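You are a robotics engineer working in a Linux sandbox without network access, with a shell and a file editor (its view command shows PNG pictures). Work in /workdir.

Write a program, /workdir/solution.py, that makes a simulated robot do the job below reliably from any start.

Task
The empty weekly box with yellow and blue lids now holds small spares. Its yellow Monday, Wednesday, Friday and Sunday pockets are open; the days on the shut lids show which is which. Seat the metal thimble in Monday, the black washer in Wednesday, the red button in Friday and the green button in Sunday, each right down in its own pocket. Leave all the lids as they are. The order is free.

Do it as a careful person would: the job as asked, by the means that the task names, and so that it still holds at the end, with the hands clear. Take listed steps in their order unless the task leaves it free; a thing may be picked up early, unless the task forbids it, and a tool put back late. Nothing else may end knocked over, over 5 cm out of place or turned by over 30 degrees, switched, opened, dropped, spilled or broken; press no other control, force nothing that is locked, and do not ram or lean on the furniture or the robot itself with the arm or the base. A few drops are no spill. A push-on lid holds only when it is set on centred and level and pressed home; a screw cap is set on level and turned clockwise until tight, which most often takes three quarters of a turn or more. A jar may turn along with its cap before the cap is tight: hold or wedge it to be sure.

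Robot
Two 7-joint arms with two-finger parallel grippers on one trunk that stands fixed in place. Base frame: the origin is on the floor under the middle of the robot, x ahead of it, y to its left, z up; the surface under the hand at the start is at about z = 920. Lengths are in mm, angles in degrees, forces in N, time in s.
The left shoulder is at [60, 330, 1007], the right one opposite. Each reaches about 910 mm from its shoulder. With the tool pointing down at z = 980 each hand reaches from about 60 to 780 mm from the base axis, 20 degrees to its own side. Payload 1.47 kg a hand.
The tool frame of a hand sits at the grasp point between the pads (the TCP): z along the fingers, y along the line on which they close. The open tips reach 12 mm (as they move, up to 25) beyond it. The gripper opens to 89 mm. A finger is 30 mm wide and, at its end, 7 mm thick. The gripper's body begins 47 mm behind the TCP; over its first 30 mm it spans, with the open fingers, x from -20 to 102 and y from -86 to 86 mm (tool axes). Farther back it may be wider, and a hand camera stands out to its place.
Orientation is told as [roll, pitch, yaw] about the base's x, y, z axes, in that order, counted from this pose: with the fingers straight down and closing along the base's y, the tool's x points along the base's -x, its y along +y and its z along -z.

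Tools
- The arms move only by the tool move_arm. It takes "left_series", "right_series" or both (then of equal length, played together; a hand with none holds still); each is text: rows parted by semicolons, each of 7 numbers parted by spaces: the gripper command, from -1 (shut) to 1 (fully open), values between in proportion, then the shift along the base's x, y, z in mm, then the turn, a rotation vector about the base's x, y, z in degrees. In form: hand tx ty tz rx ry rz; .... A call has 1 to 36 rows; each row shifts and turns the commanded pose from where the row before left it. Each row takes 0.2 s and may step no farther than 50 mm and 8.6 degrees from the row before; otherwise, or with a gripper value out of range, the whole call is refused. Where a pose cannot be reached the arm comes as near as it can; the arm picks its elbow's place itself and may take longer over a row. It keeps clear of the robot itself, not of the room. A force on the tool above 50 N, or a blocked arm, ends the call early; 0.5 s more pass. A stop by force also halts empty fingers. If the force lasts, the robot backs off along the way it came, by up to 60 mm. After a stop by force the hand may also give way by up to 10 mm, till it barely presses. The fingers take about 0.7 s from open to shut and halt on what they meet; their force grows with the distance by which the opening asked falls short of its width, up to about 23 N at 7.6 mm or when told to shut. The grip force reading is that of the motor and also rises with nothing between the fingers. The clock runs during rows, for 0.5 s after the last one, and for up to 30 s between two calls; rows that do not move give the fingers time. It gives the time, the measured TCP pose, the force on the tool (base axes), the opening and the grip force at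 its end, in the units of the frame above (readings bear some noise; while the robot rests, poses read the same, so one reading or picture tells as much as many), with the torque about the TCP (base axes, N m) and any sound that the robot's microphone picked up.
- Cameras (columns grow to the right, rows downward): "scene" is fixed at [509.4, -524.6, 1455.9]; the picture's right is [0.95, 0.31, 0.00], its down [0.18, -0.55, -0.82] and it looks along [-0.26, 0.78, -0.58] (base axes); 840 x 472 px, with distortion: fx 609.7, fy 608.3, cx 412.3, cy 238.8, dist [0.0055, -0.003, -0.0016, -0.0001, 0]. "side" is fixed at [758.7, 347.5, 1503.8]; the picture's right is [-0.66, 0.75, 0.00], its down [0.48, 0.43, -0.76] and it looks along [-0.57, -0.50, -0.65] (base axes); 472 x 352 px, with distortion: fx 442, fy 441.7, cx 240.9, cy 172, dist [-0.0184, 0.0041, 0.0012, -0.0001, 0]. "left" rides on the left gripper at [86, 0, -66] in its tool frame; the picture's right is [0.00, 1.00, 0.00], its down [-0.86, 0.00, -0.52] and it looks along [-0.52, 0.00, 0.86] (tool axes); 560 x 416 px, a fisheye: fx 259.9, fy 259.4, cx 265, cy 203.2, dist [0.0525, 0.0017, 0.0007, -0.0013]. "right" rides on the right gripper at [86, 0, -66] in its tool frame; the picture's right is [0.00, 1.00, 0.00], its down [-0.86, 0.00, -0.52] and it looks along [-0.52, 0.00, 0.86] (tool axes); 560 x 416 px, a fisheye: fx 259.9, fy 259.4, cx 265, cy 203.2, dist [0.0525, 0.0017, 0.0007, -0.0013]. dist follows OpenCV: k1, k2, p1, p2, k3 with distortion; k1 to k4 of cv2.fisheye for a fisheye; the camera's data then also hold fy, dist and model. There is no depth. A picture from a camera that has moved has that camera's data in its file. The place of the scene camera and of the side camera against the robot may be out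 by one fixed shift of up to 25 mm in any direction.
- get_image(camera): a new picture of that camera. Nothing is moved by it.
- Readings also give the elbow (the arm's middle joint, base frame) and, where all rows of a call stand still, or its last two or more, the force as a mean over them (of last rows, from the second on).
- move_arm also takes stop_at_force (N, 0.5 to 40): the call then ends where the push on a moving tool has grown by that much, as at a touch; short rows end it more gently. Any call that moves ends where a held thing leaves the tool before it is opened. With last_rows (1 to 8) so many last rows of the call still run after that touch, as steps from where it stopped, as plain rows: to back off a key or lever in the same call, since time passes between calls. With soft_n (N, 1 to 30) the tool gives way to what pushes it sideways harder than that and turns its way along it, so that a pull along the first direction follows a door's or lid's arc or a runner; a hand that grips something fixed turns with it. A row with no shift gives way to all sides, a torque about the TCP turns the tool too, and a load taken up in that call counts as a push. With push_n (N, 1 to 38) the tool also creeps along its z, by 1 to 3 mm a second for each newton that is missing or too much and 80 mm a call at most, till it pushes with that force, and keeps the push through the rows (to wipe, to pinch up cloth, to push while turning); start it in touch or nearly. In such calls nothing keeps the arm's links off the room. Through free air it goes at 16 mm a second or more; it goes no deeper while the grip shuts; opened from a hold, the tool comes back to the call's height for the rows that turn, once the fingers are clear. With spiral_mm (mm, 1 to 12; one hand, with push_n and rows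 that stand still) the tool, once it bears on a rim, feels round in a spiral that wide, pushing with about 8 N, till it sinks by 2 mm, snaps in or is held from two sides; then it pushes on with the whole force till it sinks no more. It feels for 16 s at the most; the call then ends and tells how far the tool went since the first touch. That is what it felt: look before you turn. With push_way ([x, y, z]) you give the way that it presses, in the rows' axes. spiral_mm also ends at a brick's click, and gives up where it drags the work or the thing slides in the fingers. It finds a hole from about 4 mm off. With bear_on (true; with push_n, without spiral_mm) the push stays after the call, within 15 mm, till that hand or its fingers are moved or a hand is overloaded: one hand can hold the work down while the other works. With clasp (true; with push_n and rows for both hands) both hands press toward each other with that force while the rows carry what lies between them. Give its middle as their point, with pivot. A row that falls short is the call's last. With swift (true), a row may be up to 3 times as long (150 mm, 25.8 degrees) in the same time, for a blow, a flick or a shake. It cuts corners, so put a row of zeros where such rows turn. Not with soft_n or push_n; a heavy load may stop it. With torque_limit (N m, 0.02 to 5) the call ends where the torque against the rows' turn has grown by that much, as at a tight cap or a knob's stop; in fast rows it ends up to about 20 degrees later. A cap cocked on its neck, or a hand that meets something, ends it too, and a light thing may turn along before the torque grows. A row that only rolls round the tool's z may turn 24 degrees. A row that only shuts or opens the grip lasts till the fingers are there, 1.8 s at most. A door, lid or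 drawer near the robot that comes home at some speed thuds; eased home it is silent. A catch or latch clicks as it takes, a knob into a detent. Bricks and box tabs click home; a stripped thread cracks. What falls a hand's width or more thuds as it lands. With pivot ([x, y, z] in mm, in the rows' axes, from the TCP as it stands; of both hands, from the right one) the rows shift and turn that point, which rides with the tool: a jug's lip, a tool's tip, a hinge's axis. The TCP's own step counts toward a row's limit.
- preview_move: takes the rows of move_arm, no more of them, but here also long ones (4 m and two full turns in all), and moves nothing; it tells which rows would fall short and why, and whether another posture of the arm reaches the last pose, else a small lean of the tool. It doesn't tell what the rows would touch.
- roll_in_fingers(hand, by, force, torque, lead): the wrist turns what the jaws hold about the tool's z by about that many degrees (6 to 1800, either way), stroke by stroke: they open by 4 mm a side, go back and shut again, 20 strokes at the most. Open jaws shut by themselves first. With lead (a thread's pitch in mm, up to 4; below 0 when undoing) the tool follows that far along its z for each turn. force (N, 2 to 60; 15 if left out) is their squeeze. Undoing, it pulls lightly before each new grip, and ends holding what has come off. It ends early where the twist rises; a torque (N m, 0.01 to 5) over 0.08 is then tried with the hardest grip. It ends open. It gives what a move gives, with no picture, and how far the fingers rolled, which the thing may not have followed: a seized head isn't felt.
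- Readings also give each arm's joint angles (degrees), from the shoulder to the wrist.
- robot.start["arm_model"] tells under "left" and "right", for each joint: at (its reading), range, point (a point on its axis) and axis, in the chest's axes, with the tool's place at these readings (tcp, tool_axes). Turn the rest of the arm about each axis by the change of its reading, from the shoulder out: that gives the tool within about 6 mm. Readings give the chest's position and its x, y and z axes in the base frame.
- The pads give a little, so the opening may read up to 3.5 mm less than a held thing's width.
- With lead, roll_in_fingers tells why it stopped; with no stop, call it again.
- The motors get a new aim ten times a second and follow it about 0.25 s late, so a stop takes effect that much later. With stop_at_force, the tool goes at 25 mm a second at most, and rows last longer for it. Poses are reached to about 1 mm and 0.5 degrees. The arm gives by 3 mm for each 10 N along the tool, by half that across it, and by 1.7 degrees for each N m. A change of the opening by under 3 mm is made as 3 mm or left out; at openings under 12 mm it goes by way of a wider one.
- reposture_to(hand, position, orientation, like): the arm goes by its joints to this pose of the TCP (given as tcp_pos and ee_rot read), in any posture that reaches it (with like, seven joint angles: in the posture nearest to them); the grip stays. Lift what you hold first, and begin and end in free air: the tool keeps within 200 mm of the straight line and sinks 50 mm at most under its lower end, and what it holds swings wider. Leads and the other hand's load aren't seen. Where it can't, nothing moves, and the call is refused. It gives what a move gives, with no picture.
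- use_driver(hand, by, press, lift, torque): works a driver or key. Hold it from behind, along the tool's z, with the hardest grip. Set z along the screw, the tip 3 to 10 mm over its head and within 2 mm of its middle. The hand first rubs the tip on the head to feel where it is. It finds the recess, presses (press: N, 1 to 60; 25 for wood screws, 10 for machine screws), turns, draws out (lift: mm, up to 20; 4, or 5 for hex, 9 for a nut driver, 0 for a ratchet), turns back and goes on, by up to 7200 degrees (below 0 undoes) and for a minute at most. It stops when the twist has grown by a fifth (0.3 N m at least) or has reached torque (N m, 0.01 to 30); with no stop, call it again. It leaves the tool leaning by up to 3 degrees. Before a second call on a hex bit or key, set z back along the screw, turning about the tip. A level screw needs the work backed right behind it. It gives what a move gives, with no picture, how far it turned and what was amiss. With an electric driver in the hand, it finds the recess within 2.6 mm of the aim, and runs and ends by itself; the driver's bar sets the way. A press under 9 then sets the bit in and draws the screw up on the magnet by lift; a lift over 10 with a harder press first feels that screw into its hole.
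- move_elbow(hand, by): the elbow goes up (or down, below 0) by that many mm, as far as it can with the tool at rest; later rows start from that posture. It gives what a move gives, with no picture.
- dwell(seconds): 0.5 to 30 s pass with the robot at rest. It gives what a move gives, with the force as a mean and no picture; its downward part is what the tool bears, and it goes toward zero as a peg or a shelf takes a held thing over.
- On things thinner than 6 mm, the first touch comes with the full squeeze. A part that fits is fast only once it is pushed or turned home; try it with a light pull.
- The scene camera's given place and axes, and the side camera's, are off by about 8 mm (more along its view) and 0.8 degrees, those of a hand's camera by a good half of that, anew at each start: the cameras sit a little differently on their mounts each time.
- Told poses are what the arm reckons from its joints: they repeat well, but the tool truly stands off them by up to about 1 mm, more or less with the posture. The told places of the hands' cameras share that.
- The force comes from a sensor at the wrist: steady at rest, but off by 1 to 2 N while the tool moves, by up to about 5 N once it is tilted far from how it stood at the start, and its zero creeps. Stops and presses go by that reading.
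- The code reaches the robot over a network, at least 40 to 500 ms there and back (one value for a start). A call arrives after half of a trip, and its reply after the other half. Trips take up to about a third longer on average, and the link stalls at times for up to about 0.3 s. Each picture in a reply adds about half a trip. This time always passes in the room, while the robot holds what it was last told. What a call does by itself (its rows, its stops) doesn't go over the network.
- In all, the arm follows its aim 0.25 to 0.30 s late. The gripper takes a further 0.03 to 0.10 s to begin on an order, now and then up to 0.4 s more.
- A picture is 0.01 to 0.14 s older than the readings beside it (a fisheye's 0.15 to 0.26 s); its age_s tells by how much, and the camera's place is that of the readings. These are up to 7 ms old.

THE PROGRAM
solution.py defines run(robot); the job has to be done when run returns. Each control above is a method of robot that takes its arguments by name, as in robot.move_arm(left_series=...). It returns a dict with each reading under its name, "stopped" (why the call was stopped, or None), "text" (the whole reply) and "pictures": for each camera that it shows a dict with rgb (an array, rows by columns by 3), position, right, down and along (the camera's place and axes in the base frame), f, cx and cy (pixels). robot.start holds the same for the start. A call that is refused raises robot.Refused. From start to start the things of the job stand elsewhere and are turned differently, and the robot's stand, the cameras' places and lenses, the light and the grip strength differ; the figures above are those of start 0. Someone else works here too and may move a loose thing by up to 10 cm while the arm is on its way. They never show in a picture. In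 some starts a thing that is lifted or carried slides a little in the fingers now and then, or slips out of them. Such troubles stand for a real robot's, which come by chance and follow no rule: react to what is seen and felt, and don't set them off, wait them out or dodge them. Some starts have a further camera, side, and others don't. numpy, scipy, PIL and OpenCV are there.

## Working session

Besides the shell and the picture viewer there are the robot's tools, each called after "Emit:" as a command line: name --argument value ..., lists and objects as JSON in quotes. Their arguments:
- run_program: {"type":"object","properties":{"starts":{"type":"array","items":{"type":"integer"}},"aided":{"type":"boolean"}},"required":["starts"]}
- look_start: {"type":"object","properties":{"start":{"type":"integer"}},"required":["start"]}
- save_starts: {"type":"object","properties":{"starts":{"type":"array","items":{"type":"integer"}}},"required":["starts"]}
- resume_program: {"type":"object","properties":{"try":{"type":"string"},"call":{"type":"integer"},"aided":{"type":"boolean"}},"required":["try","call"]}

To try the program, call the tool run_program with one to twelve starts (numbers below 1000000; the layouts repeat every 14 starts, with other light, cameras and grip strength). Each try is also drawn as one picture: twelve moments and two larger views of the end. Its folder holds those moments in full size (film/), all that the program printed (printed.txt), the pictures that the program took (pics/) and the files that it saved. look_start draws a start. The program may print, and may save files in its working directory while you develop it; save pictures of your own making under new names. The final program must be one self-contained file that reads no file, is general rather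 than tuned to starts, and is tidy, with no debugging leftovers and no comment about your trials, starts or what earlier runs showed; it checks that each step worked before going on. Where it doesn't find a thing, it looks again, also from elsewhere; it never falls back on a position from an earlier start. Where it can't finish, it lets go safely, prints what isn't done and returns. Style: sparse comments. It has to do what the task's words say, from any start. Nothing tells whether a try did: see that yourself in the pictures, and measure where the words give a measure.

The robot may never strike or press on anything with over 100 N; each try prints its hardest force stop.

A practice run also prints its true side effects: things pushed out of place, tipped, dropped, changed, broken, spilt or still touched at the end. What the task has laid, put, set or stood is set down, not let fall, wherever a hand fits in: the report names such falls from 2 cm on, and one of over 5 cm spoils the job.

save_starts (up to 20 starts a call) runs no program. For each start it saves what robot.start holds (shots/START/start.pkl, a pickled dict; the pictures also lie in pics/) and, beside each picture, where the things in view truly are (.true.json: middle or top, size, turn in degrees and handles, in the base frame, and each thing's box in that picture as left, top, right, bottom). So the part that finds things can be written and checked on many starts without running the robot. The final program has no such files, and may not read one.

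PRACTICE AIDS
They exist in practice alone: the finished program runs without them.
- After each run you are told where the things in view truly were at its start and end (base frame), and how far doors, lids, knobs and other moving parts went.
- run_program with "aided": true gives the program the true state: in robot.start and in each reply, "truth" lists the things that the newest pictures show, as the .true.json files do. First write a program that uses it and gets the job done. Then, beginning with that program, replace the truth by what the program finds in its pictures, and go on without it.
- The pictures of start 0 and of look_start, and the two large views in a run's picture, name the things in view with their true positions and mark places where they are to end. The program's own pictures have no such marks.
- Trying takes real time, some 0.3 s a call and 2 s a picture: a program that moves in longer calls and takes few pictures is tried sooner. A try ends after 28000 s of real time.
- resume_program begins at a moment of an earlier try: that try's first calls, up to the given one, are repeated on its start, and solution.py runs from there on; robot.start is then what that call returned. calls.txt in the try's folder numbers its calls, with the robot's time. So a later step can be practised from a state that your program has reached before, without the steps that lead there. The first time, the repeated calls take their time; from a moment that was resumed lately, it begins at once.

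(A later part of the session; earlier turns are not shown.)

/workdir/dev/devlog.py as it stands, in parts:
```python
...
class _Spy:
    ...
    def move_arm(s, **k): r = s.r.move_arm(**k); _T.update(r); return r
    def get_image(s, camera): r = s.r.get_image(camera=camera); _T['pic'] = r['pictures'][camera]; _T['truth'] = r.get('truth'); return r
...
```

View /tmp/a.png

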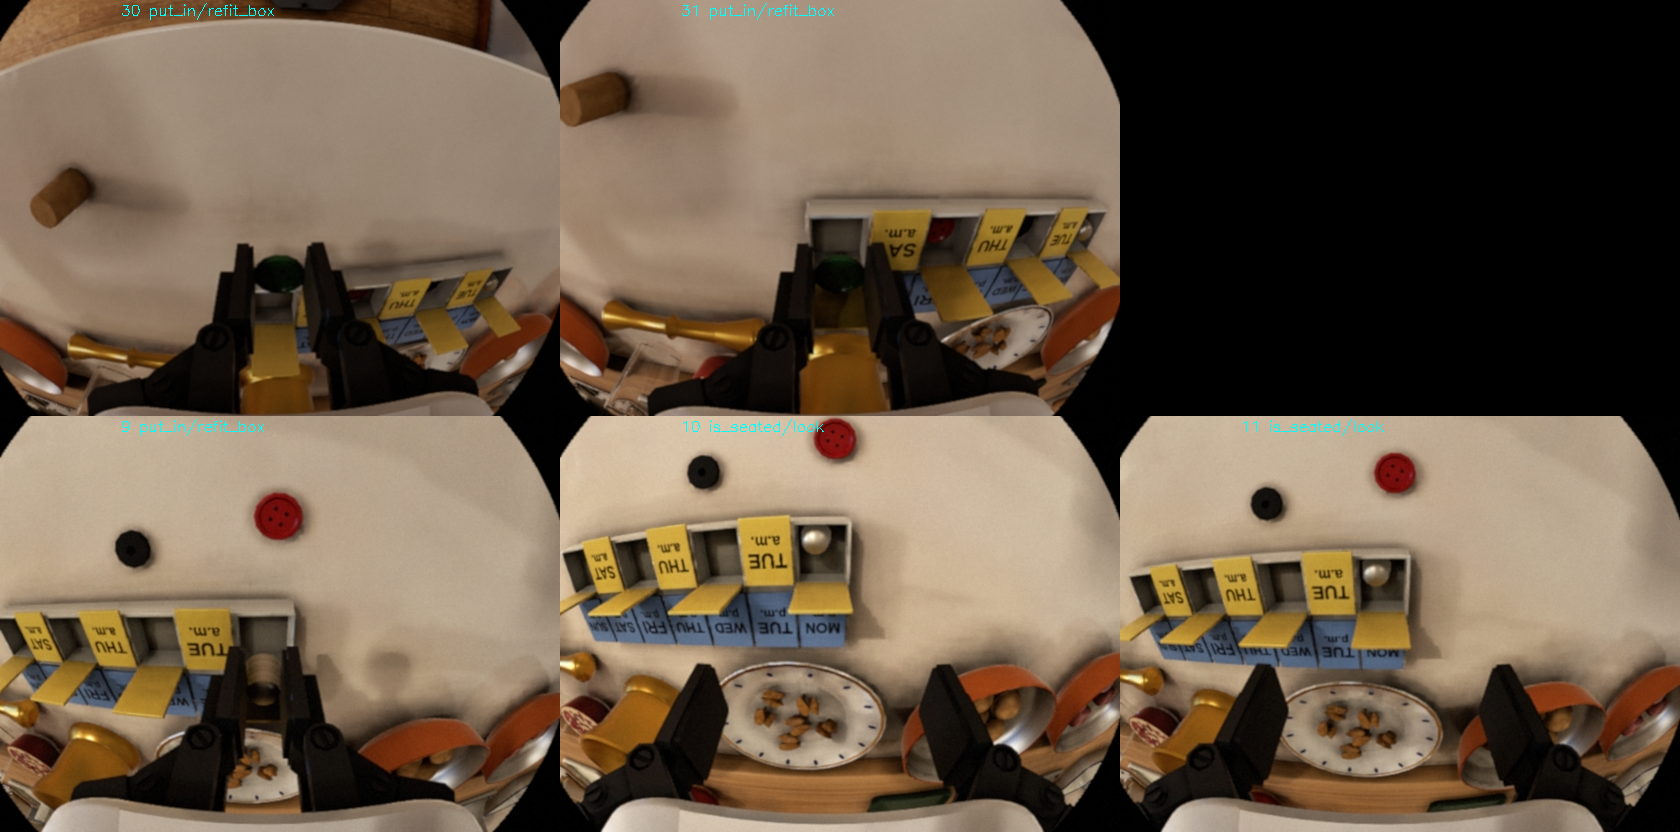

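```bash
cd /workdir/dev && grep -n "grip take r" ../runs/008_start606/out.txt | cut -c1-60; awk '$2>121 && $2<128 || $2>169 && $2<176' ../runs/008_start606/calls.txt; cat > ../solution.py <<'E'
import numpy as np
def run(robot):
    def mv(s,n=1,**k):
        r=robot.move_arm(right_series=';'.join(['-0.8874 '+s]*n),**k)
        p=robot.get_image(camera='right')
        t=[t for t in p['truth'] if t['name'].startswith('green coat')]
        t=t[0] if t else {}
        print(r['time_s'],np.round(r['right_tcp_pos']),r['right_width'],r['right_finger_force'],np.round(np.array(t.get('centre',[0,0,0]))-r['right_tcp_pos'],1),t.get('tilt'),t.get('yaw'),(r['stopped'] or '')[25:60])
        return r['right_width']>10
    for s,n in [('0 0 0 0 0 0',10),('0 0 1 0 0 0',3),('0 0 0 0 0 0',20),('0 0 2 0 0 0',3),('0 0 0 0 0 0',20),('0 0 5 0 0 0',3),('0 0 0 0 0 0',20),('0 0 5 0 0 0',3),('0 0 0 0 0 0',30),('0 -5 0 0 0 0',4),('-20 0 0 0 0 0',4),('20 0 0 0 0 0',4),('0 0 0 0 0 0',30),('-20 0 0 0 0 0',4),('20 0 0 0 0 0',4)]:
        if not mv(s,n): break
E
```

```text
95:grip take r 71.6 [461.2 -31.7 945.2] err [-0.2  0.3 -0.1]
132:grip take r 98.9 [426.1  40.2 945.5] err [0.2 0.1 0.1] y
169:grip take r 128.7 [ 567.7 -191.   945.3] err [-0.4 -0.4 
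217:grip take r 173.2 [ 579.6 -188.4  945.7] err [0.1 0.  0.
250:grip take r 197.1 [ 617.  -191.3  945.4] err [-0.1 -0.1 
95 122.1 s move_arm
96 122.2 s get_image
97 124.3 s move_arm
98 126.3 s move_arm
99 127.5 s move_arm
129 170.6 s move_arm
130 171.7 s move_arm
131 173.2 s move_arm
132 174.5 s move_arm
133 175.7 s move_arm
```

Emit:
resume_program --try "008_start606" --call 131 --aided true

```text
start 606: the program ran to its end; ended at 188 s after 10 calls; force stops 0; side effects: button is still touched; picture: runs/009_start606/film.png
truly, at the start (base frame, mm): thimble middle [434.0, 131.0, 930.0], turned -52.0 degrees; monday morning cell top [569.0, 46.0, 922.0], turned -90.0 degrees; tap washer middle [467.0, -32.0, 922.0], turned -148.0 degrees; wednesday morning cell top [569.0, -18.0, 922.0], turned -90.0 degrees; red coat button middle [431.0, 40.0, 922.0], turned -146.0 degrees; friday morning cell top [569.0, -82.0, 922.0], turned -90.0 degrees; green coat button middle [567.0, -195.0, 922.0], turned 115.0 degrees; sunday morning cell top [569.0, -146.0, 922.0], turned -90.0 degrees; bottle cork middle [480.0, -270.0, 937.0], turned -90.0 degrees; sunday morning lid middle [585.0, -146.0, 960.0], turned to 85.0 degrees (shut 0.0, open 85.0); saturday morning lid middle [566.0, -114.0, 939.0], turned to -0.0 degrees (shut 0.0, open 85.0); friday morning lid middle [585.0, -82.0, 960.0], turned to 85.0 degrees (shut 0.0, open 85.0); monday morning lid middle [585.0, 46.0, 960.0], turned to 85.0 degrees (shut 0.0, open 85.0); thursday morning lid middle [566.0, -50.0, 939.0], turned to -0.0 degrees (shut 0.0, open 85.0); wednesday morning lid middle [585.0, -18.0, 960.0], turned to 85.0 degrees (shut 0.0, open 85.0); tuesday morning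 lid middle [567.0, 14.0, 939.0], turned to -0.0 degrees (shut 0.0, open 85.0)
truly, at the end (base frame, mm): thimble middle [568.0, 43.0, 932.0], turned -50.0 degrees; monday morning cell top [569.0, 46.0, 922.0], turned -90.0 degrees; tap washer middle [569.0, -18.0, 924.0], turned -152.0 degrees; wednesday morning cell top [569.0, -18.0, 922.0], turned -90.0 degrees; red coat button middle [568.0, -85.0, 924.0], turned -153.0 degrees; friday morning cell top [569.0, -82.0, 922.0], turned -90.0 degrees; green coat button middle [580.0, -194.0, 932.0], turned 90.0 degrees; sunday morning cell top [569.0, -146.0, 922.0], turned -90.0 degrees; sunday morning lid middle [585.0, -146.0, 960.0], turned to 85.0 degrees (shut 0.0, open 85.0); sunday evening lid middle [613.0, -146.0, 939.0], turned to -0.0 degrees (shut 0.0, open 85.0); saturday morning lid middle [566.0, -114.0, 939.0], turned to -0.0 degrees (shut 0.0, open 85.0); saturday evening lid middle [613.0, -114.0, 939.0], turned to -0.0 degrees (shut 0.0, open 85.0); friday morning lid middle [585.0, -82.0, 960.0], turned to 85.0 degrees (shut 0.0, open 85.0); friday evening lid middle [613.0, -82.0, 939.0], turned to -0.0 degrees (shut 0.0, open 85.0); bottle cork middle [480.0, -270.0, 937.0], turned -90.0 degrees; brass pestle middle [672.0, -288.0, 936.0], turned 179.0 degrees
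truly, parts that move: sunday morning lid turns from 0 (shut) to 85 (open) degrees: 85 at the start, 85 to 85 on the way, 85 at the end; saturday morning lid turns from 0 (shut) to 85 (open) degrees: -0 at the start, -0 to -0 on the way, -0 at the end; friday morning lid turns from 0 (shut) to 85 (open) degrees: 85 at the start, 85 to 85 on the way, 85 at the end; monday morning lid turns from 0 (shut) to 85 (open) degrees: 85 at the start, 85 to 85 on the way, 85 at the end; thursday morning lid turns from 0 (shut) to 85 (open) degrees: -0 at the start, -0 to -0 on the way, -0 at the end; wednesday morning lid turns from 0 (shut) to 85 (open) degrees: 85 at the start, 85 to 85 on the way, 85 at the end; tuesday morning lid turns from 0 (shut) to 85 (open) degrees: -0 at the start, -0 to -0 on the way, -0 at the end; monday evening lid turns from 0 (shut) to 85 (open) degrees: -0 at the start, -0 to -0 on the way, -0 at the end
175.8 [ 580. -188.  946.] 24.4 27.9 [ -0.5  -5.7 -23.5] 0 117.0 
177.2 [ 580. -188.  948.] 24.4 28.2 [ -0.6  -5.9 -24.1] 0 117.0 
182.1 [ 580. -188.  948.] 24.4 28.0 [ -0.6  -5.9 -24.1] 0 117.0 
183.5 [ 580. -188.  955.] 23.9 0.1 [ -2.6  -5.8 -23.9] 60 104.0 
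188.3 [ 580. -188.  957.] 4.0 20.4 [ -0.5  -6.  -24.9] 90 90.0
```

```bash
cd /workdir/dev && cat > exp.py <<'E'
import numpy as np
def run(robot):
    def mv(w,s,n=1,**k):
        r=robot.move_arm(right_series=';'.join(['%.4f '%(w/44.4-1)+s]*n),**k)
        p=robot.get_image(camera='right')
        t=[t for t in p['truth'] if t['name'].startswith('green coat')]
        t=t[0] if t else {}
        print(r['time_s'],'z',round(r['right_tcp_pos'][2]-945.6,1),'w',r['right_width'],r['right_finger_force'],np.round(np.array(t.get('centre',[0,0,0]))-r['right_tcp_pos'],1),t.get('tilt'),t.get('yaw'),(r['stopped'] or '')[30:50])
        return t.get('tilt',0)<20 and r['right_finger_force']>3
    Z='0 0 0 0 0 0'
    bad=0
    for w,s,n in PLAN(Z):
        bad+= not mv(w,s,n)
        if bad>2: break
E
(cat exp.py; echo "def PLAN(Z): w=22.5; return [(w,Z,2),(w,'0 0 2 0 0 0',4),(w,Z,1),(w,Z,1),(w,Z,1),(w,Z,10),(w,'0 0 10 0 0 0',3),(w,Z,1),(w,Z,10),(w,'0 -5 0 0 0 0',4),(w,'-20 0 0 0 0 0',4),(w,'20 0 0 0 0 0',4),(w,Z,30),(w,'-20 0 0 0 0 0',4)]") > ../solution.py
```

```text
(no output)
```

Emit:
resume_program --try "008_start606" --call 130 --aided true

```text
start 606: the program ran to its end; ended at 177 s after 8 calls; force stops 0; side effects: none; picture: runs/010_start606/film.png
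truly, at the start (base frame, mm): thimble middle [434.0, 131.0, 930.0], turned -52.0 degrees; monday morning cell top [569.0, 46.0, 922.0], turned -90.0 degrees; tap washer middle [467.0, -32.0, 922.0], turned -148.0 degrees; wednesday morning cell top [569.0, -18.0, 922.0], turned -90.0 degrees; red coat button middle [431.0, 40.0, 922.0], turned -146.0 degrees; friday morning cell top [569.0, -82.0, 922.0], turned -90.0 degrees; green coat button middle [567.0, -195.0, 922.0], turned 115.0 degrees; sunday morning cell top [569.0, -146.0, 922.0], turned -90.0 degrees; bottle cork middle [480.0, -270.0, 937.0], turned -90.0 degrees; sunday morning lid middle [585.0, -146.0, 960.0], turned to 85.0 degrees (shut 0.0, open 85.0); saturday morning lid middle [566.0, -114.0, 939.0], turned to -0.0 degrees (shut 0.0, open 85.0); friday morning lid middle [585.0, -82.0, 960.0], turned to 85.0 degrees (shut 0.0, open 85.0); monday morning lid middle [585.0, 46.0, 960.0], turned to 85.0 degrees (shut 0.0, open 85.0); thursday morning lid middle [566.0, -50.0, 939.0], turned to -0.0 degrees (shut 0.0, open 85.0); wednesday morning lid middle [585.0, -18.0, 960.0], turned to 85.0 degrees (shut 0.0, open 85.0); tuesday morning lid middle [567.0, 14.0, 939.0], turned to -0.0 degrees (shut 0.0, open 85.0)
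truly, at the end (base frame, mm): thimble middle [568.0, 43.0, 932.0], turned -50.0 degrees; monday morning cell top [569.0, 46.0, 922.0], turned -90.0 degrees; tap washer middle [569.0, -18.0, 924.0], turned -152.0 degrees; wednesday morning cell top [569.0, -18.0, 922.0], turned -90.0 degrees; red coat button middle [568.0, -85.0, 924.0], turned -153.0 degrees; friday morning cell top [569.0, -82.0, 922.0], turned -90.0 degrees; green coat button middle [591.0, -194.0, 922.0], turned 118.0 degrees; sunday morning cell top [569.0, -146.0, 922.0], turned -90.0 degrees; sunday morning lid middle [585.0, -146.0, 960.0], turned to 85.0 degrees (shut 0.0, open 85.0); sunday evening lid middle [613.0, -146.0, 939.0], turned to -0.0 degrees (shut 0.0, open 85.0); saturday morning lid middle [566.0, -114.0, 939.0], turned to -0.0 degrees (shut 0.0, open 85.0); saturday evening lid middle [613.0, -114.0, 939.0], turned to -0.0 degrees (shut 0.0, open 85.0); friday morning lid middle [585.0, -82.0, 960.0], turned to 85.0 degrees (shut 0.0, open 85.0); friday evening lid middle [613.0, -82.0, 939.0], turned to -0.0 degrees (shut 0.0, open 85.0); bottle cork middle [480.0, -270.0, 937.0], turned -90.0 degrees; brass pestle middle [672.0, -288.0, 936.0], turned 179.0 degrees
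truly, parts that move: sunday morning lid turns from 0 (shut) to 85 (open) degrees: 85 at the start, 85 to 85 on the way, 85 at the end; saturday morning lid turns from 0 (shut) to 85 (open) degrees: -0 at the start, -0 to -0 on the way, -0 at the end; friday morning lid turns from 0 (shut) to 85 (open) degrees: 85 at the start, 85 to 85 on the way, 85 at the end; monday morning lid turns from 0 (shut) to 85 (open) degrees: 85 at the start, 85 to 85 on the way, 85 at the end; thursday morning lid turns from 0 (shut) to 85 (open) degrees: -0 at the start, -0 to -0 on the way, -0 at the end; wednesday morning lid turns from 0 (shut) to 85 (open) degrees: 85 at the start, 85 to 85 on the way, 85 at the end; tuesday morning lid turns from 0 (shut) to 85 (open) degrees: -0 at the start, -0 to -0 on the way, -0 at the end; monday evening lid turns from 0 (shut) to 85 (open) degrees: -0 at the start, -0 to -0 on the way, -0 at the end
173.0 z 0.0 w 23.9 16.8 [ -0.4  -5.7 -23.6] 0 117.0 
174.8 z 8.5 w 22.5 0.1 [ 11.   -5.5 -32.1] 0 118.0  the held thing left
175.9 z 8.3 w 22.5 0.0 [ 11.1  -5.5 -31.9] 0 118.0 
176.9 z 8.3 w 22.5 0.1 [ 11.1  -5.5 -31.9] 0 118.0
```

```bash
cd /workdir/dev && grep -m1 "grip take l" ../runs/008_start606/out.txt | cut -c1-60; awk '$2>20 && $2<34' ../runs/008_start606/calls.txt | tr '\n' ';'; cat > exp2.py <<'E'
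import numpy as np
def run(robot):
    last=[None]
    def mv(w,s,n=1,**k):
        r=robot.move_arm(**{H+'_series':';'.join(['%.4f '%(w/44.4-1)+s]*n)},**k)
        p=robot.get_image(camera=H)
        t=[t for t in p['truth'] if t['name'].startswith(NAME)]
        t=t[0] if t else {}
        st=np.r_[np.array(t.get('centre',[0,0,0]))-r[H+'_tcp_pos'],t.get('tilt',0)/2,r[H+'_width']*2,r[H+'_finger_force']/4]
        if last[0] is None or abs(st-last[0]).max()>1.2 or r['stopped']:
            print(r['time_s'],'z',r[H+'_tcp_pos'][2],'w',r[H+'_width'],r[H+'_finger_force'],st[:3].round(1),t.get('tilt'),t.get('yaw'),(r['stopped'] or '')[30:50]); last[0]=st
        return r[H+'_finger_force']>3
    Z='0 0 0 0 0 0'
    for w,s,n in PLAN(Z):
        if not mv(w,s,n): break
E
(cat exp2.py; echo "H,NAME='left','thimble'
def PLAN(Z): w=5; return [(w,Z,1),(w,'0 0 5 0 0 0',3)]+[(w,'0 10 0 0 0 0',6),(w,'0 -10 0 0 0 0',6)]*25") > ../solution.py
```

```text
grip take l 28.9 [428.4 130.9 953.1] err [-0.1  0.2  0. ] ya
17 21.7 s move_arm;18 21.9 s get_image;19 24.0 s move_arm;20 26.3 s move_arm;21 27.4 s move_arm;22 28.9 s move_arm;23 30.1 s move_arm;24 32.2 s move_arm;25 32.3 s get_image;26 33.9 s move_arm;
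```

Emit:
resume_program --try "008_start606" --call 22 --aided true

```text
start 606: the program ran to its end; ended at 133 s after 104 calls; force stops 0; side effects: thimble is still touched; picture: runs/011_start606/film.png
truly, at the start (base frame, mm): thimble middle [434.0, 131.0, 930.0], turned -52.0 degrees; monday morning cell top [569.0, 46.0, 922.0], turned -90.0 degrees; tap washer middle [467.0, -32.0, 922.0], turned -148.0 degrees; wednesday morning cell top [569.0, -18.0, 922.0], turned -90.0 degrees; red coat button middle [431.0, 40.0, 922.0], turned -146.0 degrees; friday morning cell top [569.0, -82.0, 922.0], turned -90.0 degrees; green coat button middle [567.0, -195.0, 922.0], turned 115.0 degrees; sunday morning cell top [569.0, -146.0, 922.0], turned -90.0 degrees; bottle cork middle [480.0, -270.0, 937.0], turned -90.0 degrees; sunday morning lid middle [585.0, -146.0, 960.0], turned to 85.0 degrees (shut 0.0, open 85.0); saturday morning lid middle [566.0, -114.0, 939.0], turned to -0.0 degrees (shut 0.0, open 85.0); friday morning lid middle [585.0, -82.0, 960.0], turned to 85.0 degrees (shut 0.0, open 85.0); monday morning lid middle [585.0, 46.0, 960.0], turned to 85.0 degrees (shut 0.0, open 85.0); thursday morning lid middle [566.0, -50.0, 939.0], turned to -0.0 degrees (shut 0.0, open 85.0); wednesday morning lid middle [585.0, -18.0, 960.0], turned to 85.0 degrees (shut 0.0, open 85.0); tuesday morning lid middle [567.0, 14.0, 939.0], turned to -0.0 degrees (shut 0.0, open 85.0)
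truly, at the end (base frame, mm): thimble middle [434.0, 130.0, 943.0], turned -48.0 degrees; monday morning cell top [569.0, 46.0, 922.0], turned -90.0 degrees; tap washer middle [467.0, -32.0, 922.0], turned -148.0 degrees; wednesday morning cell top [569.0, -18.0, 922.0], turned -90.0 degrees; red coat button middle [431.0, 40.0, 922.0], turned -146.0 degrees; friday morning cell top [569.0, -82.0, 922.0], turned -90.0 degrees; green coat button middle [567.0, -195.0, 922.0], turned 115.0 degrees; sunday morning cell top [569.0, -146.0, 922.0], turned -90.0 degrees; monday morning lid middle [585.0, 46.0, 960.0], turned to 85.0 degrees (shut 0.0, open 85.0); tuesday morning lid middle [567.0, 14.0, 939.0], turned to -0.0 degrees (shut 0.0, open 85.0); monday evening lid middle [614.0, 46.0, 939.0], turned to -0.0 degrees (shut 0.0, open 85.0); wednesday morning lid middle [585.0, -18.0, 960.0], turned to 85.0 degrees (shut 0.0, open 85.0); tuesday evening lid middle [614.0, 14.0, 939.0], turned to -0.0 degrees (shut 0.0, open 85.0); thursday morning lid middle [566.0, -50.0, 939.0], turned to -0.0 degrees (shut 0.0, open 85.0); wednesday evening lid middle [613.0, -18.0, 939.0], turned to -0.0 degrees (shut 0.0, open 85.0); weekly pill box middle [590.0, -50.0, 929.0], turned -90.0 degrees
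truly, parts that move: sunday morning lid turns from 0 (shut) to 85 (open) degrees: 85 at the start, 85 to 85 on the way, 85 at the end; saturday morning lid turns from 0 (shut) to 85 (open) degrees: -0 at the start, -0 to -0 on the way, -0 at the end; friday morning lid turns from 0 (shut) to 85 (open) degrees: 85 at the start, 85 to 85 on the way, 85 at the end; monday morning lid turns from 0 (shut) to 85 (open) degrees: 85 at the start, 85 to 85 on the way, 85 at the end; thursday morning lid turns from 0 (shut) to 85 (open) degrees: -0 at the start, -0 to -0 on the way, -0 at the end; wednesday morning lid turns from 0 (shut) to 85 (open) degrees: 85 at the start, 85 to 85 on the way, 85 at the end; tuesday morning lid turns from 0 (shut) to 85 (open) degrees: -0 at the start, -0 to -0 on the way, -0 at the end; monday evening lid turns from 0 (shut) to 85 (open) degrees: -0 at the start, -0 to -0 on the way, -0 at the end
29.8 z 953.2 w 16.4 27.7 [  5.7  -0.7 -22.2] 0 -52.0 
33.3 z 967.8 w 15.5 26.5 [  5.4  -0.8 -24.8] 0 -49.0 
47.4 z 968.3 w 15.5 26.6 [  5.   -0.6 -26.3] 0 -49.0 
49.4 z 968.0 w 15.5 26.5 [  5.5  -0.8 -25. ] 0 -49.0
```

```bash
cd /workdir/dev && cat > slid.py <<'E'
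import sys,re,glob
for pat in sys.argv[1:]:
  for d in sorted(glob.glob('/workdir/runs/'+pat+'*')):
    o=d.split('/')[-1]+': '; w0=None
    for l in open(d+'/out.txt'):
        m=re.search(r' [lr] (\d+\.\d) .* w (\d+\.\d)',l)
        if not m: continue
        t,w=map(float,m.groups())
        if l.startswith('grip take'): w0,t0=w,t; o+='[%.1f'%w; continue
        if w0 is None: continue
        if l.startswith('grip'): o+=' %.0fs] '%(t-t0); w0=None
        elif abs(w-w0)>0.25:
            o+=' ->%.1f@%.1f'%(w,t-t0); w0=w
            if w<10: o+='] '; w0=None
    print(o)
E
python3 slid.py 006 007 008; grep -h "^\(close\|lift\|front\|down\)" ../runs/005*/out.txt ../runs/004*/out.txt | grep -o "^[a-z]*\| w [0-9.]*" | tr -d '\n' | sed 's/close/\n/g; s/lift\|front\|down//g' | sort | uniq -c
```

```text
006_start5: [16.4 16s] [21.6 13s] [24.4 12s] 
007_start0: [16.3 12s] [22.1 9s] [24.4 9s] [24.4 9s] 
007_start13: [16.4 10s] [21.6 10s] [24.4 10s] [24.4 13s] 
007_start19: [16.5 20s] [21.6 14s] [24.4 16s] [24.4 17s] 
007_start4: [16.3 12s] [22.1 11s] [24.3 14s] [24.3 16s] 
008_start101: [16.3 12s] [21.6 14s] [24.5 12s] [24.7 12s] 
008_start202: [16.4 11s] [22.1 10s] [24.4 10s] [24.4 10s] 
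008_start303: [16.5 12s] [22.0 13s] [24.9 12s] [24.4 12s] 
008_start404: [16.4 12s] [22.0 11s] [24.4 12s] [24.4 10s] 
008_start505: [16.3 14s] [21.7 11s] [24.3 10s] [24.3 9s] 
008_start606: [16.4 11s] [22.1 9s] [24.4 11s] [24.4 ->4.0@20.1] [24.4 ->5.2@1.3] [24.4 ->4.0@4.1] 
008_start707: [16.5 13s] [21.9 13s] [24.3 12s] [24.3 17s] [24.3 18s] [24.3 18s] [24.3 ->3.9@10.1] [24.3 19s] [24.3 19s] 
008_start808: [16.5 11s] [22.1 10s] [24.4 10s] [24.4 9s] 
      1 
      1  w 16.3 w 16.3 w 16.3 w 16.3 w 16.3
      2  w 16.4 w 16.4 w 16.4 w 16.4 w 16.4
      1  w 16.5 w 16.5 w 16.5 w 16.5 w 16.5
      2  w 21.6 w 21.6 w 21.6 w 21.6 w 21.6
      1  w 22.0 w 22.0 w 22.0 w 22.0 w 22.0
      1  w 22.1 w 22.1 w 22.1 w 22.1 w 22.1
      1  w 22.8 w 4.0 w 4.0 w 4.0
      4  w 24.4 w 24.4 w 24.4 w 24.4 w 24.4
      4  w 24.5 w 24.5 w 24.5 w 24.5 w 24.5grep: ../runs/004*/out.txt: No such file or directory
```

```bash
cd /workdir/dev && ls && cat build.sh && cat vis.py
```

```text
build.sh
cal.pkl
common.py
ctl.py
data.py
devlog.py
exp.py
exp2.py
full.py
gather.py
marg.py
mont.py
pics.py
slid.py
stat.sh
t_all.py
t_box.py
t_cal.py
t_fb.py
t_fp.py
t_geo.py
t_geo2.py
t_gl.py
t_item.py
t_pk.py
t_pk2.py
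t_pk3.py
t_th.py
t_th2.py
t_th3.py
vis.py
#!/bin/bash
cd /workdir/dev
if [ "$1" = final ]; then cat vis.py ctl.py > ../solution.py; else cat vis.py ctl.py devlog.py > ../solution.py; fi
cat vis.py ctl.py > full.py
python3 -m py_compile ../solution.py && (python3 -m pyflakes full.py 2>/dev/null; wc -l ../solution.py)
"""Seats a thimble, a washer and two buttons in the open pockets of a weekly pill box.

Lengths are in mm, angles in degrees. The fingers don't fit into a pocket, so each thing is
held at the very fingertips and let go with the tips just above the shut lids.
"""
import copy
import math
from collections import namedtuple

import cv2
import numpy as np
from scipy.optimize import least_squares
from scipy.spatial.transform import Rotation

COUNTER_Z = 920.0
UP = np.array([0.0, 0.0, 1.0])


# ---------------------------------------------------------------- shapes

def turn(yaw):
    return Rotation.from_euler("z", yaw, degrees=True).as_matrix()


def unit(v):
    return v / (np.linalg.norm(v, axis=-1, keepdims=True) + 1e-9)


def cuboid(xs, ys, zs):
    return np.array([[x, y, z] for x in xs for y in ys for z in zs], float)


def lathe(*rings):
    angles = np.linspace(0, 2 * np.pi, 32, endpoint=False)
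    return np.array([[r * np.cos(a), r * np.sin(a), h] for r, h in rings for a in angles])


def lid(v, angle):
    plate = cuboid((-41.5, 0.3), (-15.05, 15.05), (-0.85, 0.85))
    return Rotation.from_euler("y", angle, degrees=True).apply(plate) + [-3.0, v, 19.15]


# The box's frame: u runs from the yellow row to the blue row, v from Sunday to Monday, h up from its foot.
# A box pose is x, y, the z of its foot, and yaw.
BOX_HALF = np.array([44.5, 113.0])
POCKET_U, POCKET_FLOOR, SHUT_TOP, OPEN_TOP = -21.0, 2.0, 20.0, 61.0
OPEN_V = {"Monday": 96.0, "Wednesday": 32.0, "Friday": -32.0, "Sunday": -96.0}
SHUT_V = (64.0, 0.0, -64.0)
LIDS = [lid(v, 0) for v in SHUT_V] + [lid(v, 85) for v in OPEN_V.values()]
BOX_PIECES = ([cuboid((-43, 43), (v - 16, v + 16), (0, SHUT_TOP)) for v in range(-96, 97, 32)]
              + [cuboid((-9, 0), (v - 16, v + 16), (SHUT_TOP, OPEN_TOP)) for v in OPEN_V.values()])

# colour names the cue that sets a thing off; grip_at is how far above its foot the fingertips take it.
Thing = namedtuple("Thing", "name day colour width height grip_at")
THIMBLE = Thing("thimble", "Monday", "metal", 19.0, 21.0, 7.5)
THINGS = (THIMBLE,
          Thing("black washer", "Wednesday", "black", 22.0, 4.0, 0.2),
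          Thing("red button", "Friday", "red", 25.0, 4.0, 0.2),
          Thing("green button", "Sunday", "green", 25.0, 4.0, 0.2))

# Where a thing is: the point under its middle, how well it fitted, and the heading of a thimble on its side.
Spot = namedtuple("Spot", "point score heading")


def shape_of(thing, heading=None):
    if thing is not THIMBLE:
        return lathe((thing.width / 2 - 0.5, 1), (thing.width / 2 - 0.5, thing.height - 1))
    shape = lathe((9.3, 0), (7.6, 15), (6.0, 18.5), (3.0, 20.6))
    if heading is None:
        return shape
    shape = Rotation.from_euler("yz", [96, heading], degrees=True).apply(shape - 10 * UP)
    return shape - shape[:, 2].min() * UP


def to_room(box, points):
    return np.asarray(points, float) @ turn(box[3]).T + box[:3]


def to_box(box, points):
    return (np.asarray(points, float) - box[:3]) @ turn(box[3])


def pocket_of(box, thing):
    return to_room(box, [POCKET_U, OPEN_V[thing.day], POCKET_FLOOR])


# A finger, piece by piece: from and to which height above its tip, and how thick.
FINGER = ((0, 20, 7), (20, 42, 11), (42, 54, 20), (54, 80, 33))
FINGER_HALF_WIDTH = 15.0
# A thing is taken this far ahead of the TCP, so that the fingers stay off the open lid when it is over its pocket.
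AHEAD = 6.0


def tip_reach(opening):
    """How far the fingertips stand beyond the TCP; their linkage swings them out as they shut."""
    return math.sqrt(55.0 ** 2 - (opening / 2 - 8.9) ** 2) - 30.0


# ---------------------------------------------------------------- pictures

def sample(image, px):
    flat = px.astype(np.float32).reshape(-1, px.shape[-2], 2)
    return cv2.remap(image, flat, None, cv2.INTER_LINEAR, borderValue=0).reshape(px.shape[:-1] + image.shape[2:])


def level_grid(centre, half, z, step):
    xs, ys = (c + np.arange(-h, h + step / 2, step) for c, h in zip(centre, half))
    return np.stack(np.meshgrid(xs, ys, [z], indexing="ij"), -1)[:, :, 0]


def masked_mean(image, shown, area):
    """The mean of what is shown under the area laid on each pixel, and which share of it is shown."""
    kernel = area.astype(np.float32) / area.sum()
    share = cv2.filter2D(shown, -1, kernel, borderType=cv2.BORDER_CONSTANT)
    total = cv2.filter2D(image * shown, -1, kernel, borderType=cv2.BORDER_CONSTANT)
    return total / np.maximum(share, 0.05), share


def ramp(image, low, high):
    return np.clip((image - low) / (high - low), 0, 1).astype(np.float32)


class View:
    """A hand camera's picture. mount corrects the camera's told place: a shift and a turn in its own axes."""

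    def __init__(self, picture, mount, tcp, tool_axes, opening):
        self.told_position = np.array(picture["position"], float)
        self.told_axes = np.array([picture["right"], picture["down"], picture["along"]], float)
        self.focal = np.array([picture["f"], picture["fy"]])
        self.centre = np.array([picture["cx"], picture["cy"]])
        self.dist = picture["dist"]
        self.tcp, self.tool_axes, self.opening = tcp, tool_axes, opening
        self.rgb = cv2.GaussianBlur(picture["rgb"].astype(np.float32), (0, 0), 0.7)
        r, g, b = np.moveaxis(self.rgb, 2, 0)
        self.yellow = cv2.morphologyEx((np.minimum(r, g) - b) / (g + b + 40), cv2.MORPH_CLOSE, np.ones((5, 5)))
        self.blue = (b - r) / (r + b + 40)
        self.set_mount(mount)
        self.mask_gripper()

    def set_mount(self, mount):
        self.position = self.told_position + mount[:3] @ self.told_axes
        self.axes = Rotation.from_rotvec(mount[3:], degrees=True).as_matrix() @ self.told_axes

    def project(self, points):
        q = (points - self.position) @ self.axes.T
        r = np.hypot(q[..., 0], q[..., 1]) + 1e-9
        angle = np.minimum(np.arctan2(r, q[..., 2]), 1.5)
        bent = angle * np.polyval([*self.dist[::-1], 1.0], angle ** 2)
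        return q[..., :2] * (bent / r)[..., None] * self.focal + self.centre

    def mask_gripper(self):
        """shown is 1 where the picture shows the room, 0 on the gripper and outside the lens's circle."""
        mask = np.zeros(self.rgb.shape[:2], np.uint8)
        cv2.circle(mask, tuple(int(c) for c in self.centre), int(1.12 * self.focal[0]), 1, -1)
        mask[int(0.86 * len(mask)):] = 0
        tip, half = tip_reach(self.opening), self.opening / 2
        for low, high, thick in FINGER:
            for side in (-1, 1):
                piece = cuboid((-FINGER_HALF_WIDTH, FINGER_HALF_WIDTH), (side * half, side * (half + thick)),
                               (tip - low, tip - high))
                self.blot(mask, self.tcp + piece @ self.tool_axes.T)
        self.shown = cv2.erode(mask, np.ones((5, 5)), borderValue=0).astype(np.float32)

    def blot(self, mask, corners):
        cv2.fillConvexPoly(mask, cv2.convexHull(self.project(corners).round().astype(np.int32)), 0)

    def without(self, box):
        """The same view with the box masked, too."""
        view = copy.copy(self)
        view.shown = self.shown.copy()
        for corners in BOX_PIECES:
            self.blot(view.shown, to_room(box, corners))
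        return view

    def shows(self, px):
        return (sample(self.shown, px) > 0.9).astype(np.float32)

    def cues(self, near):
        """Colour cues, balanced on the counter's colour round a point."""
        px = self.project(level_grid(near, (130, 130), near[2], 5))
        colours = sample(self.rgb, px)[self.shows(px) > 0]
        if len(colours) < 50:
            colours = self.rgb[self.shown > 0]
        bright = colours[colours.sum(1) >= np.percentile(colours.sum(1), 35)]
        r, g, b = np.moveaxis(self.rgb / np.median(bright, 0), 2, 0)
        total = r + g + b + 0.15
        light = np.log(total / 3.15)
        tint = (np.maximum(np.maximum(r, g), b) - np.minimum(np.minimum(r, g), b)) / total
        warmth = np.log((r + g + 0.06) / (2 * b + 0.06))
        span = int(np.clip(16 * self.focal[0] / np.linalg.norm(near - self.position), 7, 31))
        glint = cv2.morphologyEx(light, cv2.MORPH_TOPHAT, cv2.getStructuringElement(cv2.MORPH_ELLIPSE, (span, span)))
        return {"red": (r - np.maximum(g, b)) / total / 0.4, "green": (g - np.maximum(r, b)) / total / 0.15,
                "black": -light, "metal": warmth / 0.12 - light / 0.8,
                "light": light, "tint": tint, "warmth": warmth, "glint": glint,
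                "counter": ramp(-tint, -0.11, -0.06) * ramp(light, -1.0, -0.7)}


# ---------------------------------------------------------------- finding the box

def lid_outlines(view, box):
    """Points on the yellow lids' silhouettes: box-frame places, outward pixel normals, lid numbers."""
    eye = to_box(box, view.position)
    hulls = [cv2.convexHull(view.project(to_room(box, corners)).astype(np.float32)) for corners in LIDS]
    found = []
    for number, corners in enumerate(LIDS):
        middle = corners.mean(0)
        faces = {(bit, on): corners[[i for i in range(8) if i & bit == on]].mean(0)
                 for bit in (1, 2, 4) for on in (0, bit)}
        facing = {key: (face - middle) @ (eye - face) > 0 for key, face in faces.items()}
        for i, bit in ((i, bit) for i in range(8) for bit in (2, 4) if not i & bit):
            if sum(facing[other, i & other] for other in (1, 2, 4) if other != bit) != 1:
                continue
            points = np.linspace(corners[i], corners[i | bit], 11)[1:-1]
            px = view.project(to_room(box, points))
            normals = unit(np.gradient(px, axis=0))[:, ::-1] * [1, -1]
            normals *= np.sign((px[4] - view.project(to_room(box, middle))) @ normals[4])
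            for point, outside, normal in zip(points, px + 2 * normals, normals):
                if all(cv2.pointPolygonTest(hull, tuple(outside), True) < -4
                       for other, hull in enumerate(hulls) if other != number):
                    found.append((*point, *normal, number))
    found = np.array(found).reshape(-1, 6)
    return found[:, :3], found[:, 3:5], found[:, 5].astype(int)


Edges = namedtuple("Edges", "points px normals tried hit")


def lid_edges(view, box, reach):
    """Looks up to reach pixels across the lids' outlines for the end of the yellow. tried and hit count by lid."""
    points, normals, numbers = lid_outlines(view, box)
    if not len(points):
        return Edges(points, normals, normals, np.zeros(len(LIDS)), np.zeros(len(LIDS)))
    px = view.project(to_room(box, points))
    offsets = np.arange(-reach - 1.5, reach + 1.6, 0.5)
    lines = px[:, None] + offsets[:, None] * normals[:, None]
    tried = view.shows(lines).min(1) > 0
    profile = sample(view.yellow, lines)
    fall = profile[:, :-4] - profile[:, 4:]
    best = fall[:, 1:-1].argmax(1) + 1
    before, peak, after = (fall[np.arange(len(px)), best + k] for k in (-1, 0, 1))
    hit = tried & (peak > 0.055) & (peak >= before) & (peak >= after)
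    offset = offsets[best + 2] + 0.25 * (after - before) / (2 * peak - before - after + 1e-6)
    counts = (np.bincount(numbers[which], minlength=len(LIDS)) for which in (tried, hit))
    return Edges(points[hit], (px + offset[:, None] * normals)[hit], normals[hit], *counts)


def edge_misses(view, box, edges):
    return ((view.project(to_room(box, edges.points)) - edges.px) * edges.normals).sum(1)


def fit_box(view, box, free_height=False, fewest_lids=3):
    """Draws a box pose onto the lids' edges. Gives None unless all the lids in sight then fit."""
    box = np.array(box, float)
    stiffness = np.array([0.02, 0.02, 0.02 if free_height else 30.0, 0.05])
    for reach in (8, 6, 4, 3):
        edges = lid_edges(view, box, reach)
        if len(edges.px) < 30:
            return None
        box = box + least_squares(lambda d: np.r_[edge_misses(view, box + d, edges), d * stiffness],
                                  np.zeros(4), loss="soft_l1", f_scale=0.5).x
    edges = lid_edges(view, box, 3)
    in_sight = edges.tried >= 12
    fits = (in_sight.sum() >= fewest_lids and edges.hit.sum() >= 0.7 * edges.tried.sum()
            and (edges.hit >= 0.3 * edges.tried)[in_sight].all()
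            and np.median(np.abs(edge_misses(view, box, edges))) < 1.3)
    return box if fits else None


def rough_box(view, foot_z):
    """The best match, at any yaw, for three shut yellow lids beside a blue row; None if there is none."""
    step = 3.0
    grid = level_grid((520, 0), (330, 510), foot_z + SHUT_TOP, step)
    px = view.project(grid)
    shown = view.shows(px)
    yellow, blue = ramp(sample(view.yellow, px), 0.13, 0.25), ramp(sample(view.blue, px), -0.02, 0.08)
    patch = level_grid((0, 0), (150, 150), 0, step)
    best, best_score = None, 0.12
    for yaw in range(-180, 180, 5):
        u, v, _ = np.moveaxis(patch @ turn(yaw), 2, 0)
        row = (np.abs(u + 23.5) < 19) & (np.abs(v) < 144)
        shut = row & (np.min([np.abs(v - at) for at in SHUT_V], 0) < 15)
        on_lids, share = masked_mean(yellow, shown, shut)
        between = masked_mean(yellow, shown, row & ~shut & (u < -18))[0]
        behind = masked_mean(blue, shown, (np.abs(u - 24) < 20) & (np.abs(v) < BOX_HALF[1]))[0]
        score = np.maximum(on_lids - 0.7 * between, 0) * np.minimum(behind, 0.6) * np.minimum(share + 0.3, 1)
        at = np.unravel_index(score.argmax(), score.shape)
        if score[at] > best_score:
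            best, best_score = np.array([*grid[at][:2], foot_z, yaw]), score[at]
    return best


def find_box(view, last, free_height=False):
    """The box's pose, near its last one or else anywhere in the view; None if it isn't seen."""
    box = None if last is None else fit_box(view, last, free_height)
    if box is None:
        rough = rough_box(view, COUNTER_Z if last is None else last[2])
        box = None if rough is None else fit_box(view, rough, free_height)
    return box


def calibrate(views, boxes, felt_z=None):
    """The camera's mount and the box's pose that explain all the views together, or None if none do."""
    views = [copy.copy(view) for view in views]
    edges = [lid_edges(view, box, 4) for view, box in zip(views, boxes)]

    def misses(x):
        for view in views:
            view.set_mount(x[:6])
        priors = [x[:3] / 10, x[3:6], [] if felt_z is None else np.full(100, x[8] - felt_z)]
        return np.concatenate([edge_misses(view, x[6:], e) for view, e in zip(views, edges)] + priors)

    x = np.r_[np.zeros(6), boxes[0]]
    for _ in range(2):
        x = least_squares(misses, x, loss="soft_l1", f_scale=0.5).x
        worst = np.percentile(np.abs(misses(x)), 80)
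        for view in views:
            view.mask_gripper()
        edges = [lid_edges(view, x[6:], 3) for view in views]
    if worst > 1.5 or any(e.hit.sum() < 0.6 * e.tried.sum() for e in edges):
        return None
    return x[:6], x[6:]


# ---------------------------------------------------------------- finding the things

def outline(view, points, count=48):
    """Evenly spaced pixels on a convex shape's silhouette, and their outward normals."""
    hull = cv2.convexHull(view.project(points).astype(np.float32))[:, 0]
    ring = np.vstack([hull, hull[:1]])
    length = np.r_[0, np.cumsum(np.linalg.norm(np.diff(ring, axis=0), axis=1))]
    at = np.linspace(0, length[-1], count, endpoint=False)
    px = np.stack([np.interp(at, length, ring[:, k]) for k in (0, 1)], 1)
    normals = unit(np.roll(px, -1, 0) - np.roll(px, 1, 0))[:, ::-1] * [1, -1]
    return px, normals * np.sign(((px - px.mean(0)) * normals).sum())


def fit_shape(view, cue, shape, point, reach):
    """Slides a shape on its level till the cue drops best across its silhouette. Gives its point and a score to 1."""
    point, score = np.array(point, float), 0.0
    for span, step in ((reach, 1.0), (1.0, 0.25)):
        shifts = level_grid((0, 0), (span, span), 0, step).reshape(-1, 3)
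        middle = point + shape.mean(0)
        px, normals = outline(view, point + shape)
        px = px + (view.project(middle + shifts) - view.project(middle))[:, None]
        inner, outer = px - 1.5 * normals, px + 1.5 * normals
        shown = view.shows(inner) * view.shows(outer)
        drop = np.tanh(2 * (sample(cue, inner) - sample(cue, outer)))
        scores = (drop * shown).sum(1) / np.maximum(shown.sum(1), 0.5 * len(normals))
        point, score = point + shifts[scores.argmax()], scores.max()
    return point, float(score)


def fit_thing(view, cue, thing, point, reach, may_lie):
    spot = Spot(*fit_shape(view, cue, shape_of(thing), point, reach), None)
    if thing is THIMBLE and may_lie:
        lying = max((Spot(*fit_shape(view, cue, shape_of(thing, heading), spot.point, 5), heading)
                     for heading in range(0, 360, 20)), key=lambda s: s.score)
        if lying.score > spot.score + 0.1:
            return lying
    return spot


def inner_pixels(view, thing, spot):
    px, _ = outline(view, spot.point + shape_of(thing, spot.heading))
    return px.mean(0) + np.linspace(0.1, 0.8, 8)[:, None, None] * (px - px.mean(0))


def within(view, cues, thing, spot):
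    """The cues' values inside a spot's silhouette, or None if much of it is hidden."""
    px = inner_pixels(view, thing, spot)
    shown = view.shows(px) > 0
    return {name: sample(cue, px)[shown] for name, cue in cues.items()} if shown.mean() > 0.7 else None


def looks_like(thing, inside):
    if inside is None:
        return False
    light, tint = np.median(inside["light"]), np.median(inside["tint"])
    if thing is THIMBLE:
        return light > -0.85 and np.percentile(inside["tint"], 85) < 0.14 and inside["glint"].max() > 0.28
    if thing.colour == "black":
        return light < -1.3 and tint < 0.12
    return np.median(inside[thing.colour]) > 0.5


def find_thing(view, thing, box, centre, half, may_lie=False):
    """The thing's best match on the counter within half of centre, or None."""
    view, step, radius = view.without(box), 1.5, thing.width / 2
    cues = view.cues(np.array([*centre[:2], box[2]]))
    grid = level_grid(centre, np.add(half, 25), box[2] + 0.6 * thing.height, step)
    px = view.project(grid)
    shown = view.shows(px)
    flat = {name: sample(cue, px) for name, cue in cues.items()}
    if thing is THIMBLE:
        # It mirrors the counter, so it shows a deeper shade of the counter's own colour.
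        warmth = cv2.morphologyEx(flat["warmth"], cv2.MORPH_CLOSE, np.ones((7, 7)))
        usual = cv2.medianBlur((ramp(warmth, -0.5, 0.5) * 255).astype(np.uint8), 31) / 255 - 0.5
        grey = ramp(-flat["tint"], -0.17, -0.12) * ramp(flat["light"], -1.2, -0.9)
        strength, cue = ramp(warmth - usual, 0.015, 0.07) * grey, cues["metal"]
    elif thing.colour == "black":
        strength, cue = ramp(flat["black"], 0.8, 1.3) * ramp(-flat["tint"], -0.2, -0.12), cues["black"]
    else:
        strength, cue = ramp(flat[thing.colour], 0.25, 0.65), cues[thing.colour] + cues["black"] / 2
    distance = np.linalg.norm(level_grid((0, 0), (30, 30), 0, step), axis=2)
    ring = (distance > radius + 5) & (distance < radius + 12)
    filled, share = masked_mean(strength, shown, distance < radius - 1)
    around = masked_mean(strength, shown, ring)[0]
    bare = masked_mean(flat["counter"], shown, ring)[0]
    promise = (filled - around) * (bare > 0.6) * (share > 0.6)
    peaks = np.argwhere((promise == cv2.dilate(promise, np.ones((11, 11)))) & (promise > 0.6))
    spots = []
    for at in sorted(map(tuple, peaks), key=lambda at: -promise[at])[:6]:
        spot = fit_thing(view, cue, thing, [*grid[at][:2], box[2]], 7, may_lie)
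        if spot.score > 0.55 and looks_like(thing, within(view, cues, thing, spot)):
            spots.append((spot.score + promise[at] + bare[at], spot))
    return max(spots, key=lambda s: s[0])[1] if spots else None


def in_pocket(view, thing, box):
    """Whether the thing shows its whole silhouette on the floor of its pocket."""
    cues = view.cues(to_room(box, [-100, 0, 0]))
    cue = {"metal": cues["light"], "black": 2 * cues["black"]}.get(thing.colour, cues[thing.colour])
    spot = fit_thing(view, cue, thing, pocket_of(box, thing), 7, True)
    inside = within(view, cues, thing, spot)
    if inside is None or spot.score < 0.5:
        return False
    if thing is THIMBLE:
        return np.median(inside["light"]) > -0.7
    return np.median(inside[thing.colour]) > (2.0 if thing.colour == "black" else 0.3)


def held_offset(view, thing, box):
    """Where a held disc sits ahead of and beside the TCP, along the box's u and v; None if that doesn't show."""
    expected = view.tcp + turn(box[3]) @ [AHEAD, 0, -tip_reach(view.opening) - thing.grip_at]
    cue = view.cues(np.array([*view.tcp[:2], box[2]]))["black"]
    point, score = fit_shape(view, cue, shape_of(thing), expected, 8)
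    ahead, beside, _ = (point - view.tcp) @ turn(box[3])
    return np.array([ahead, beside]) if score > 0.75 and abs(beside) < 2.5 else None
```

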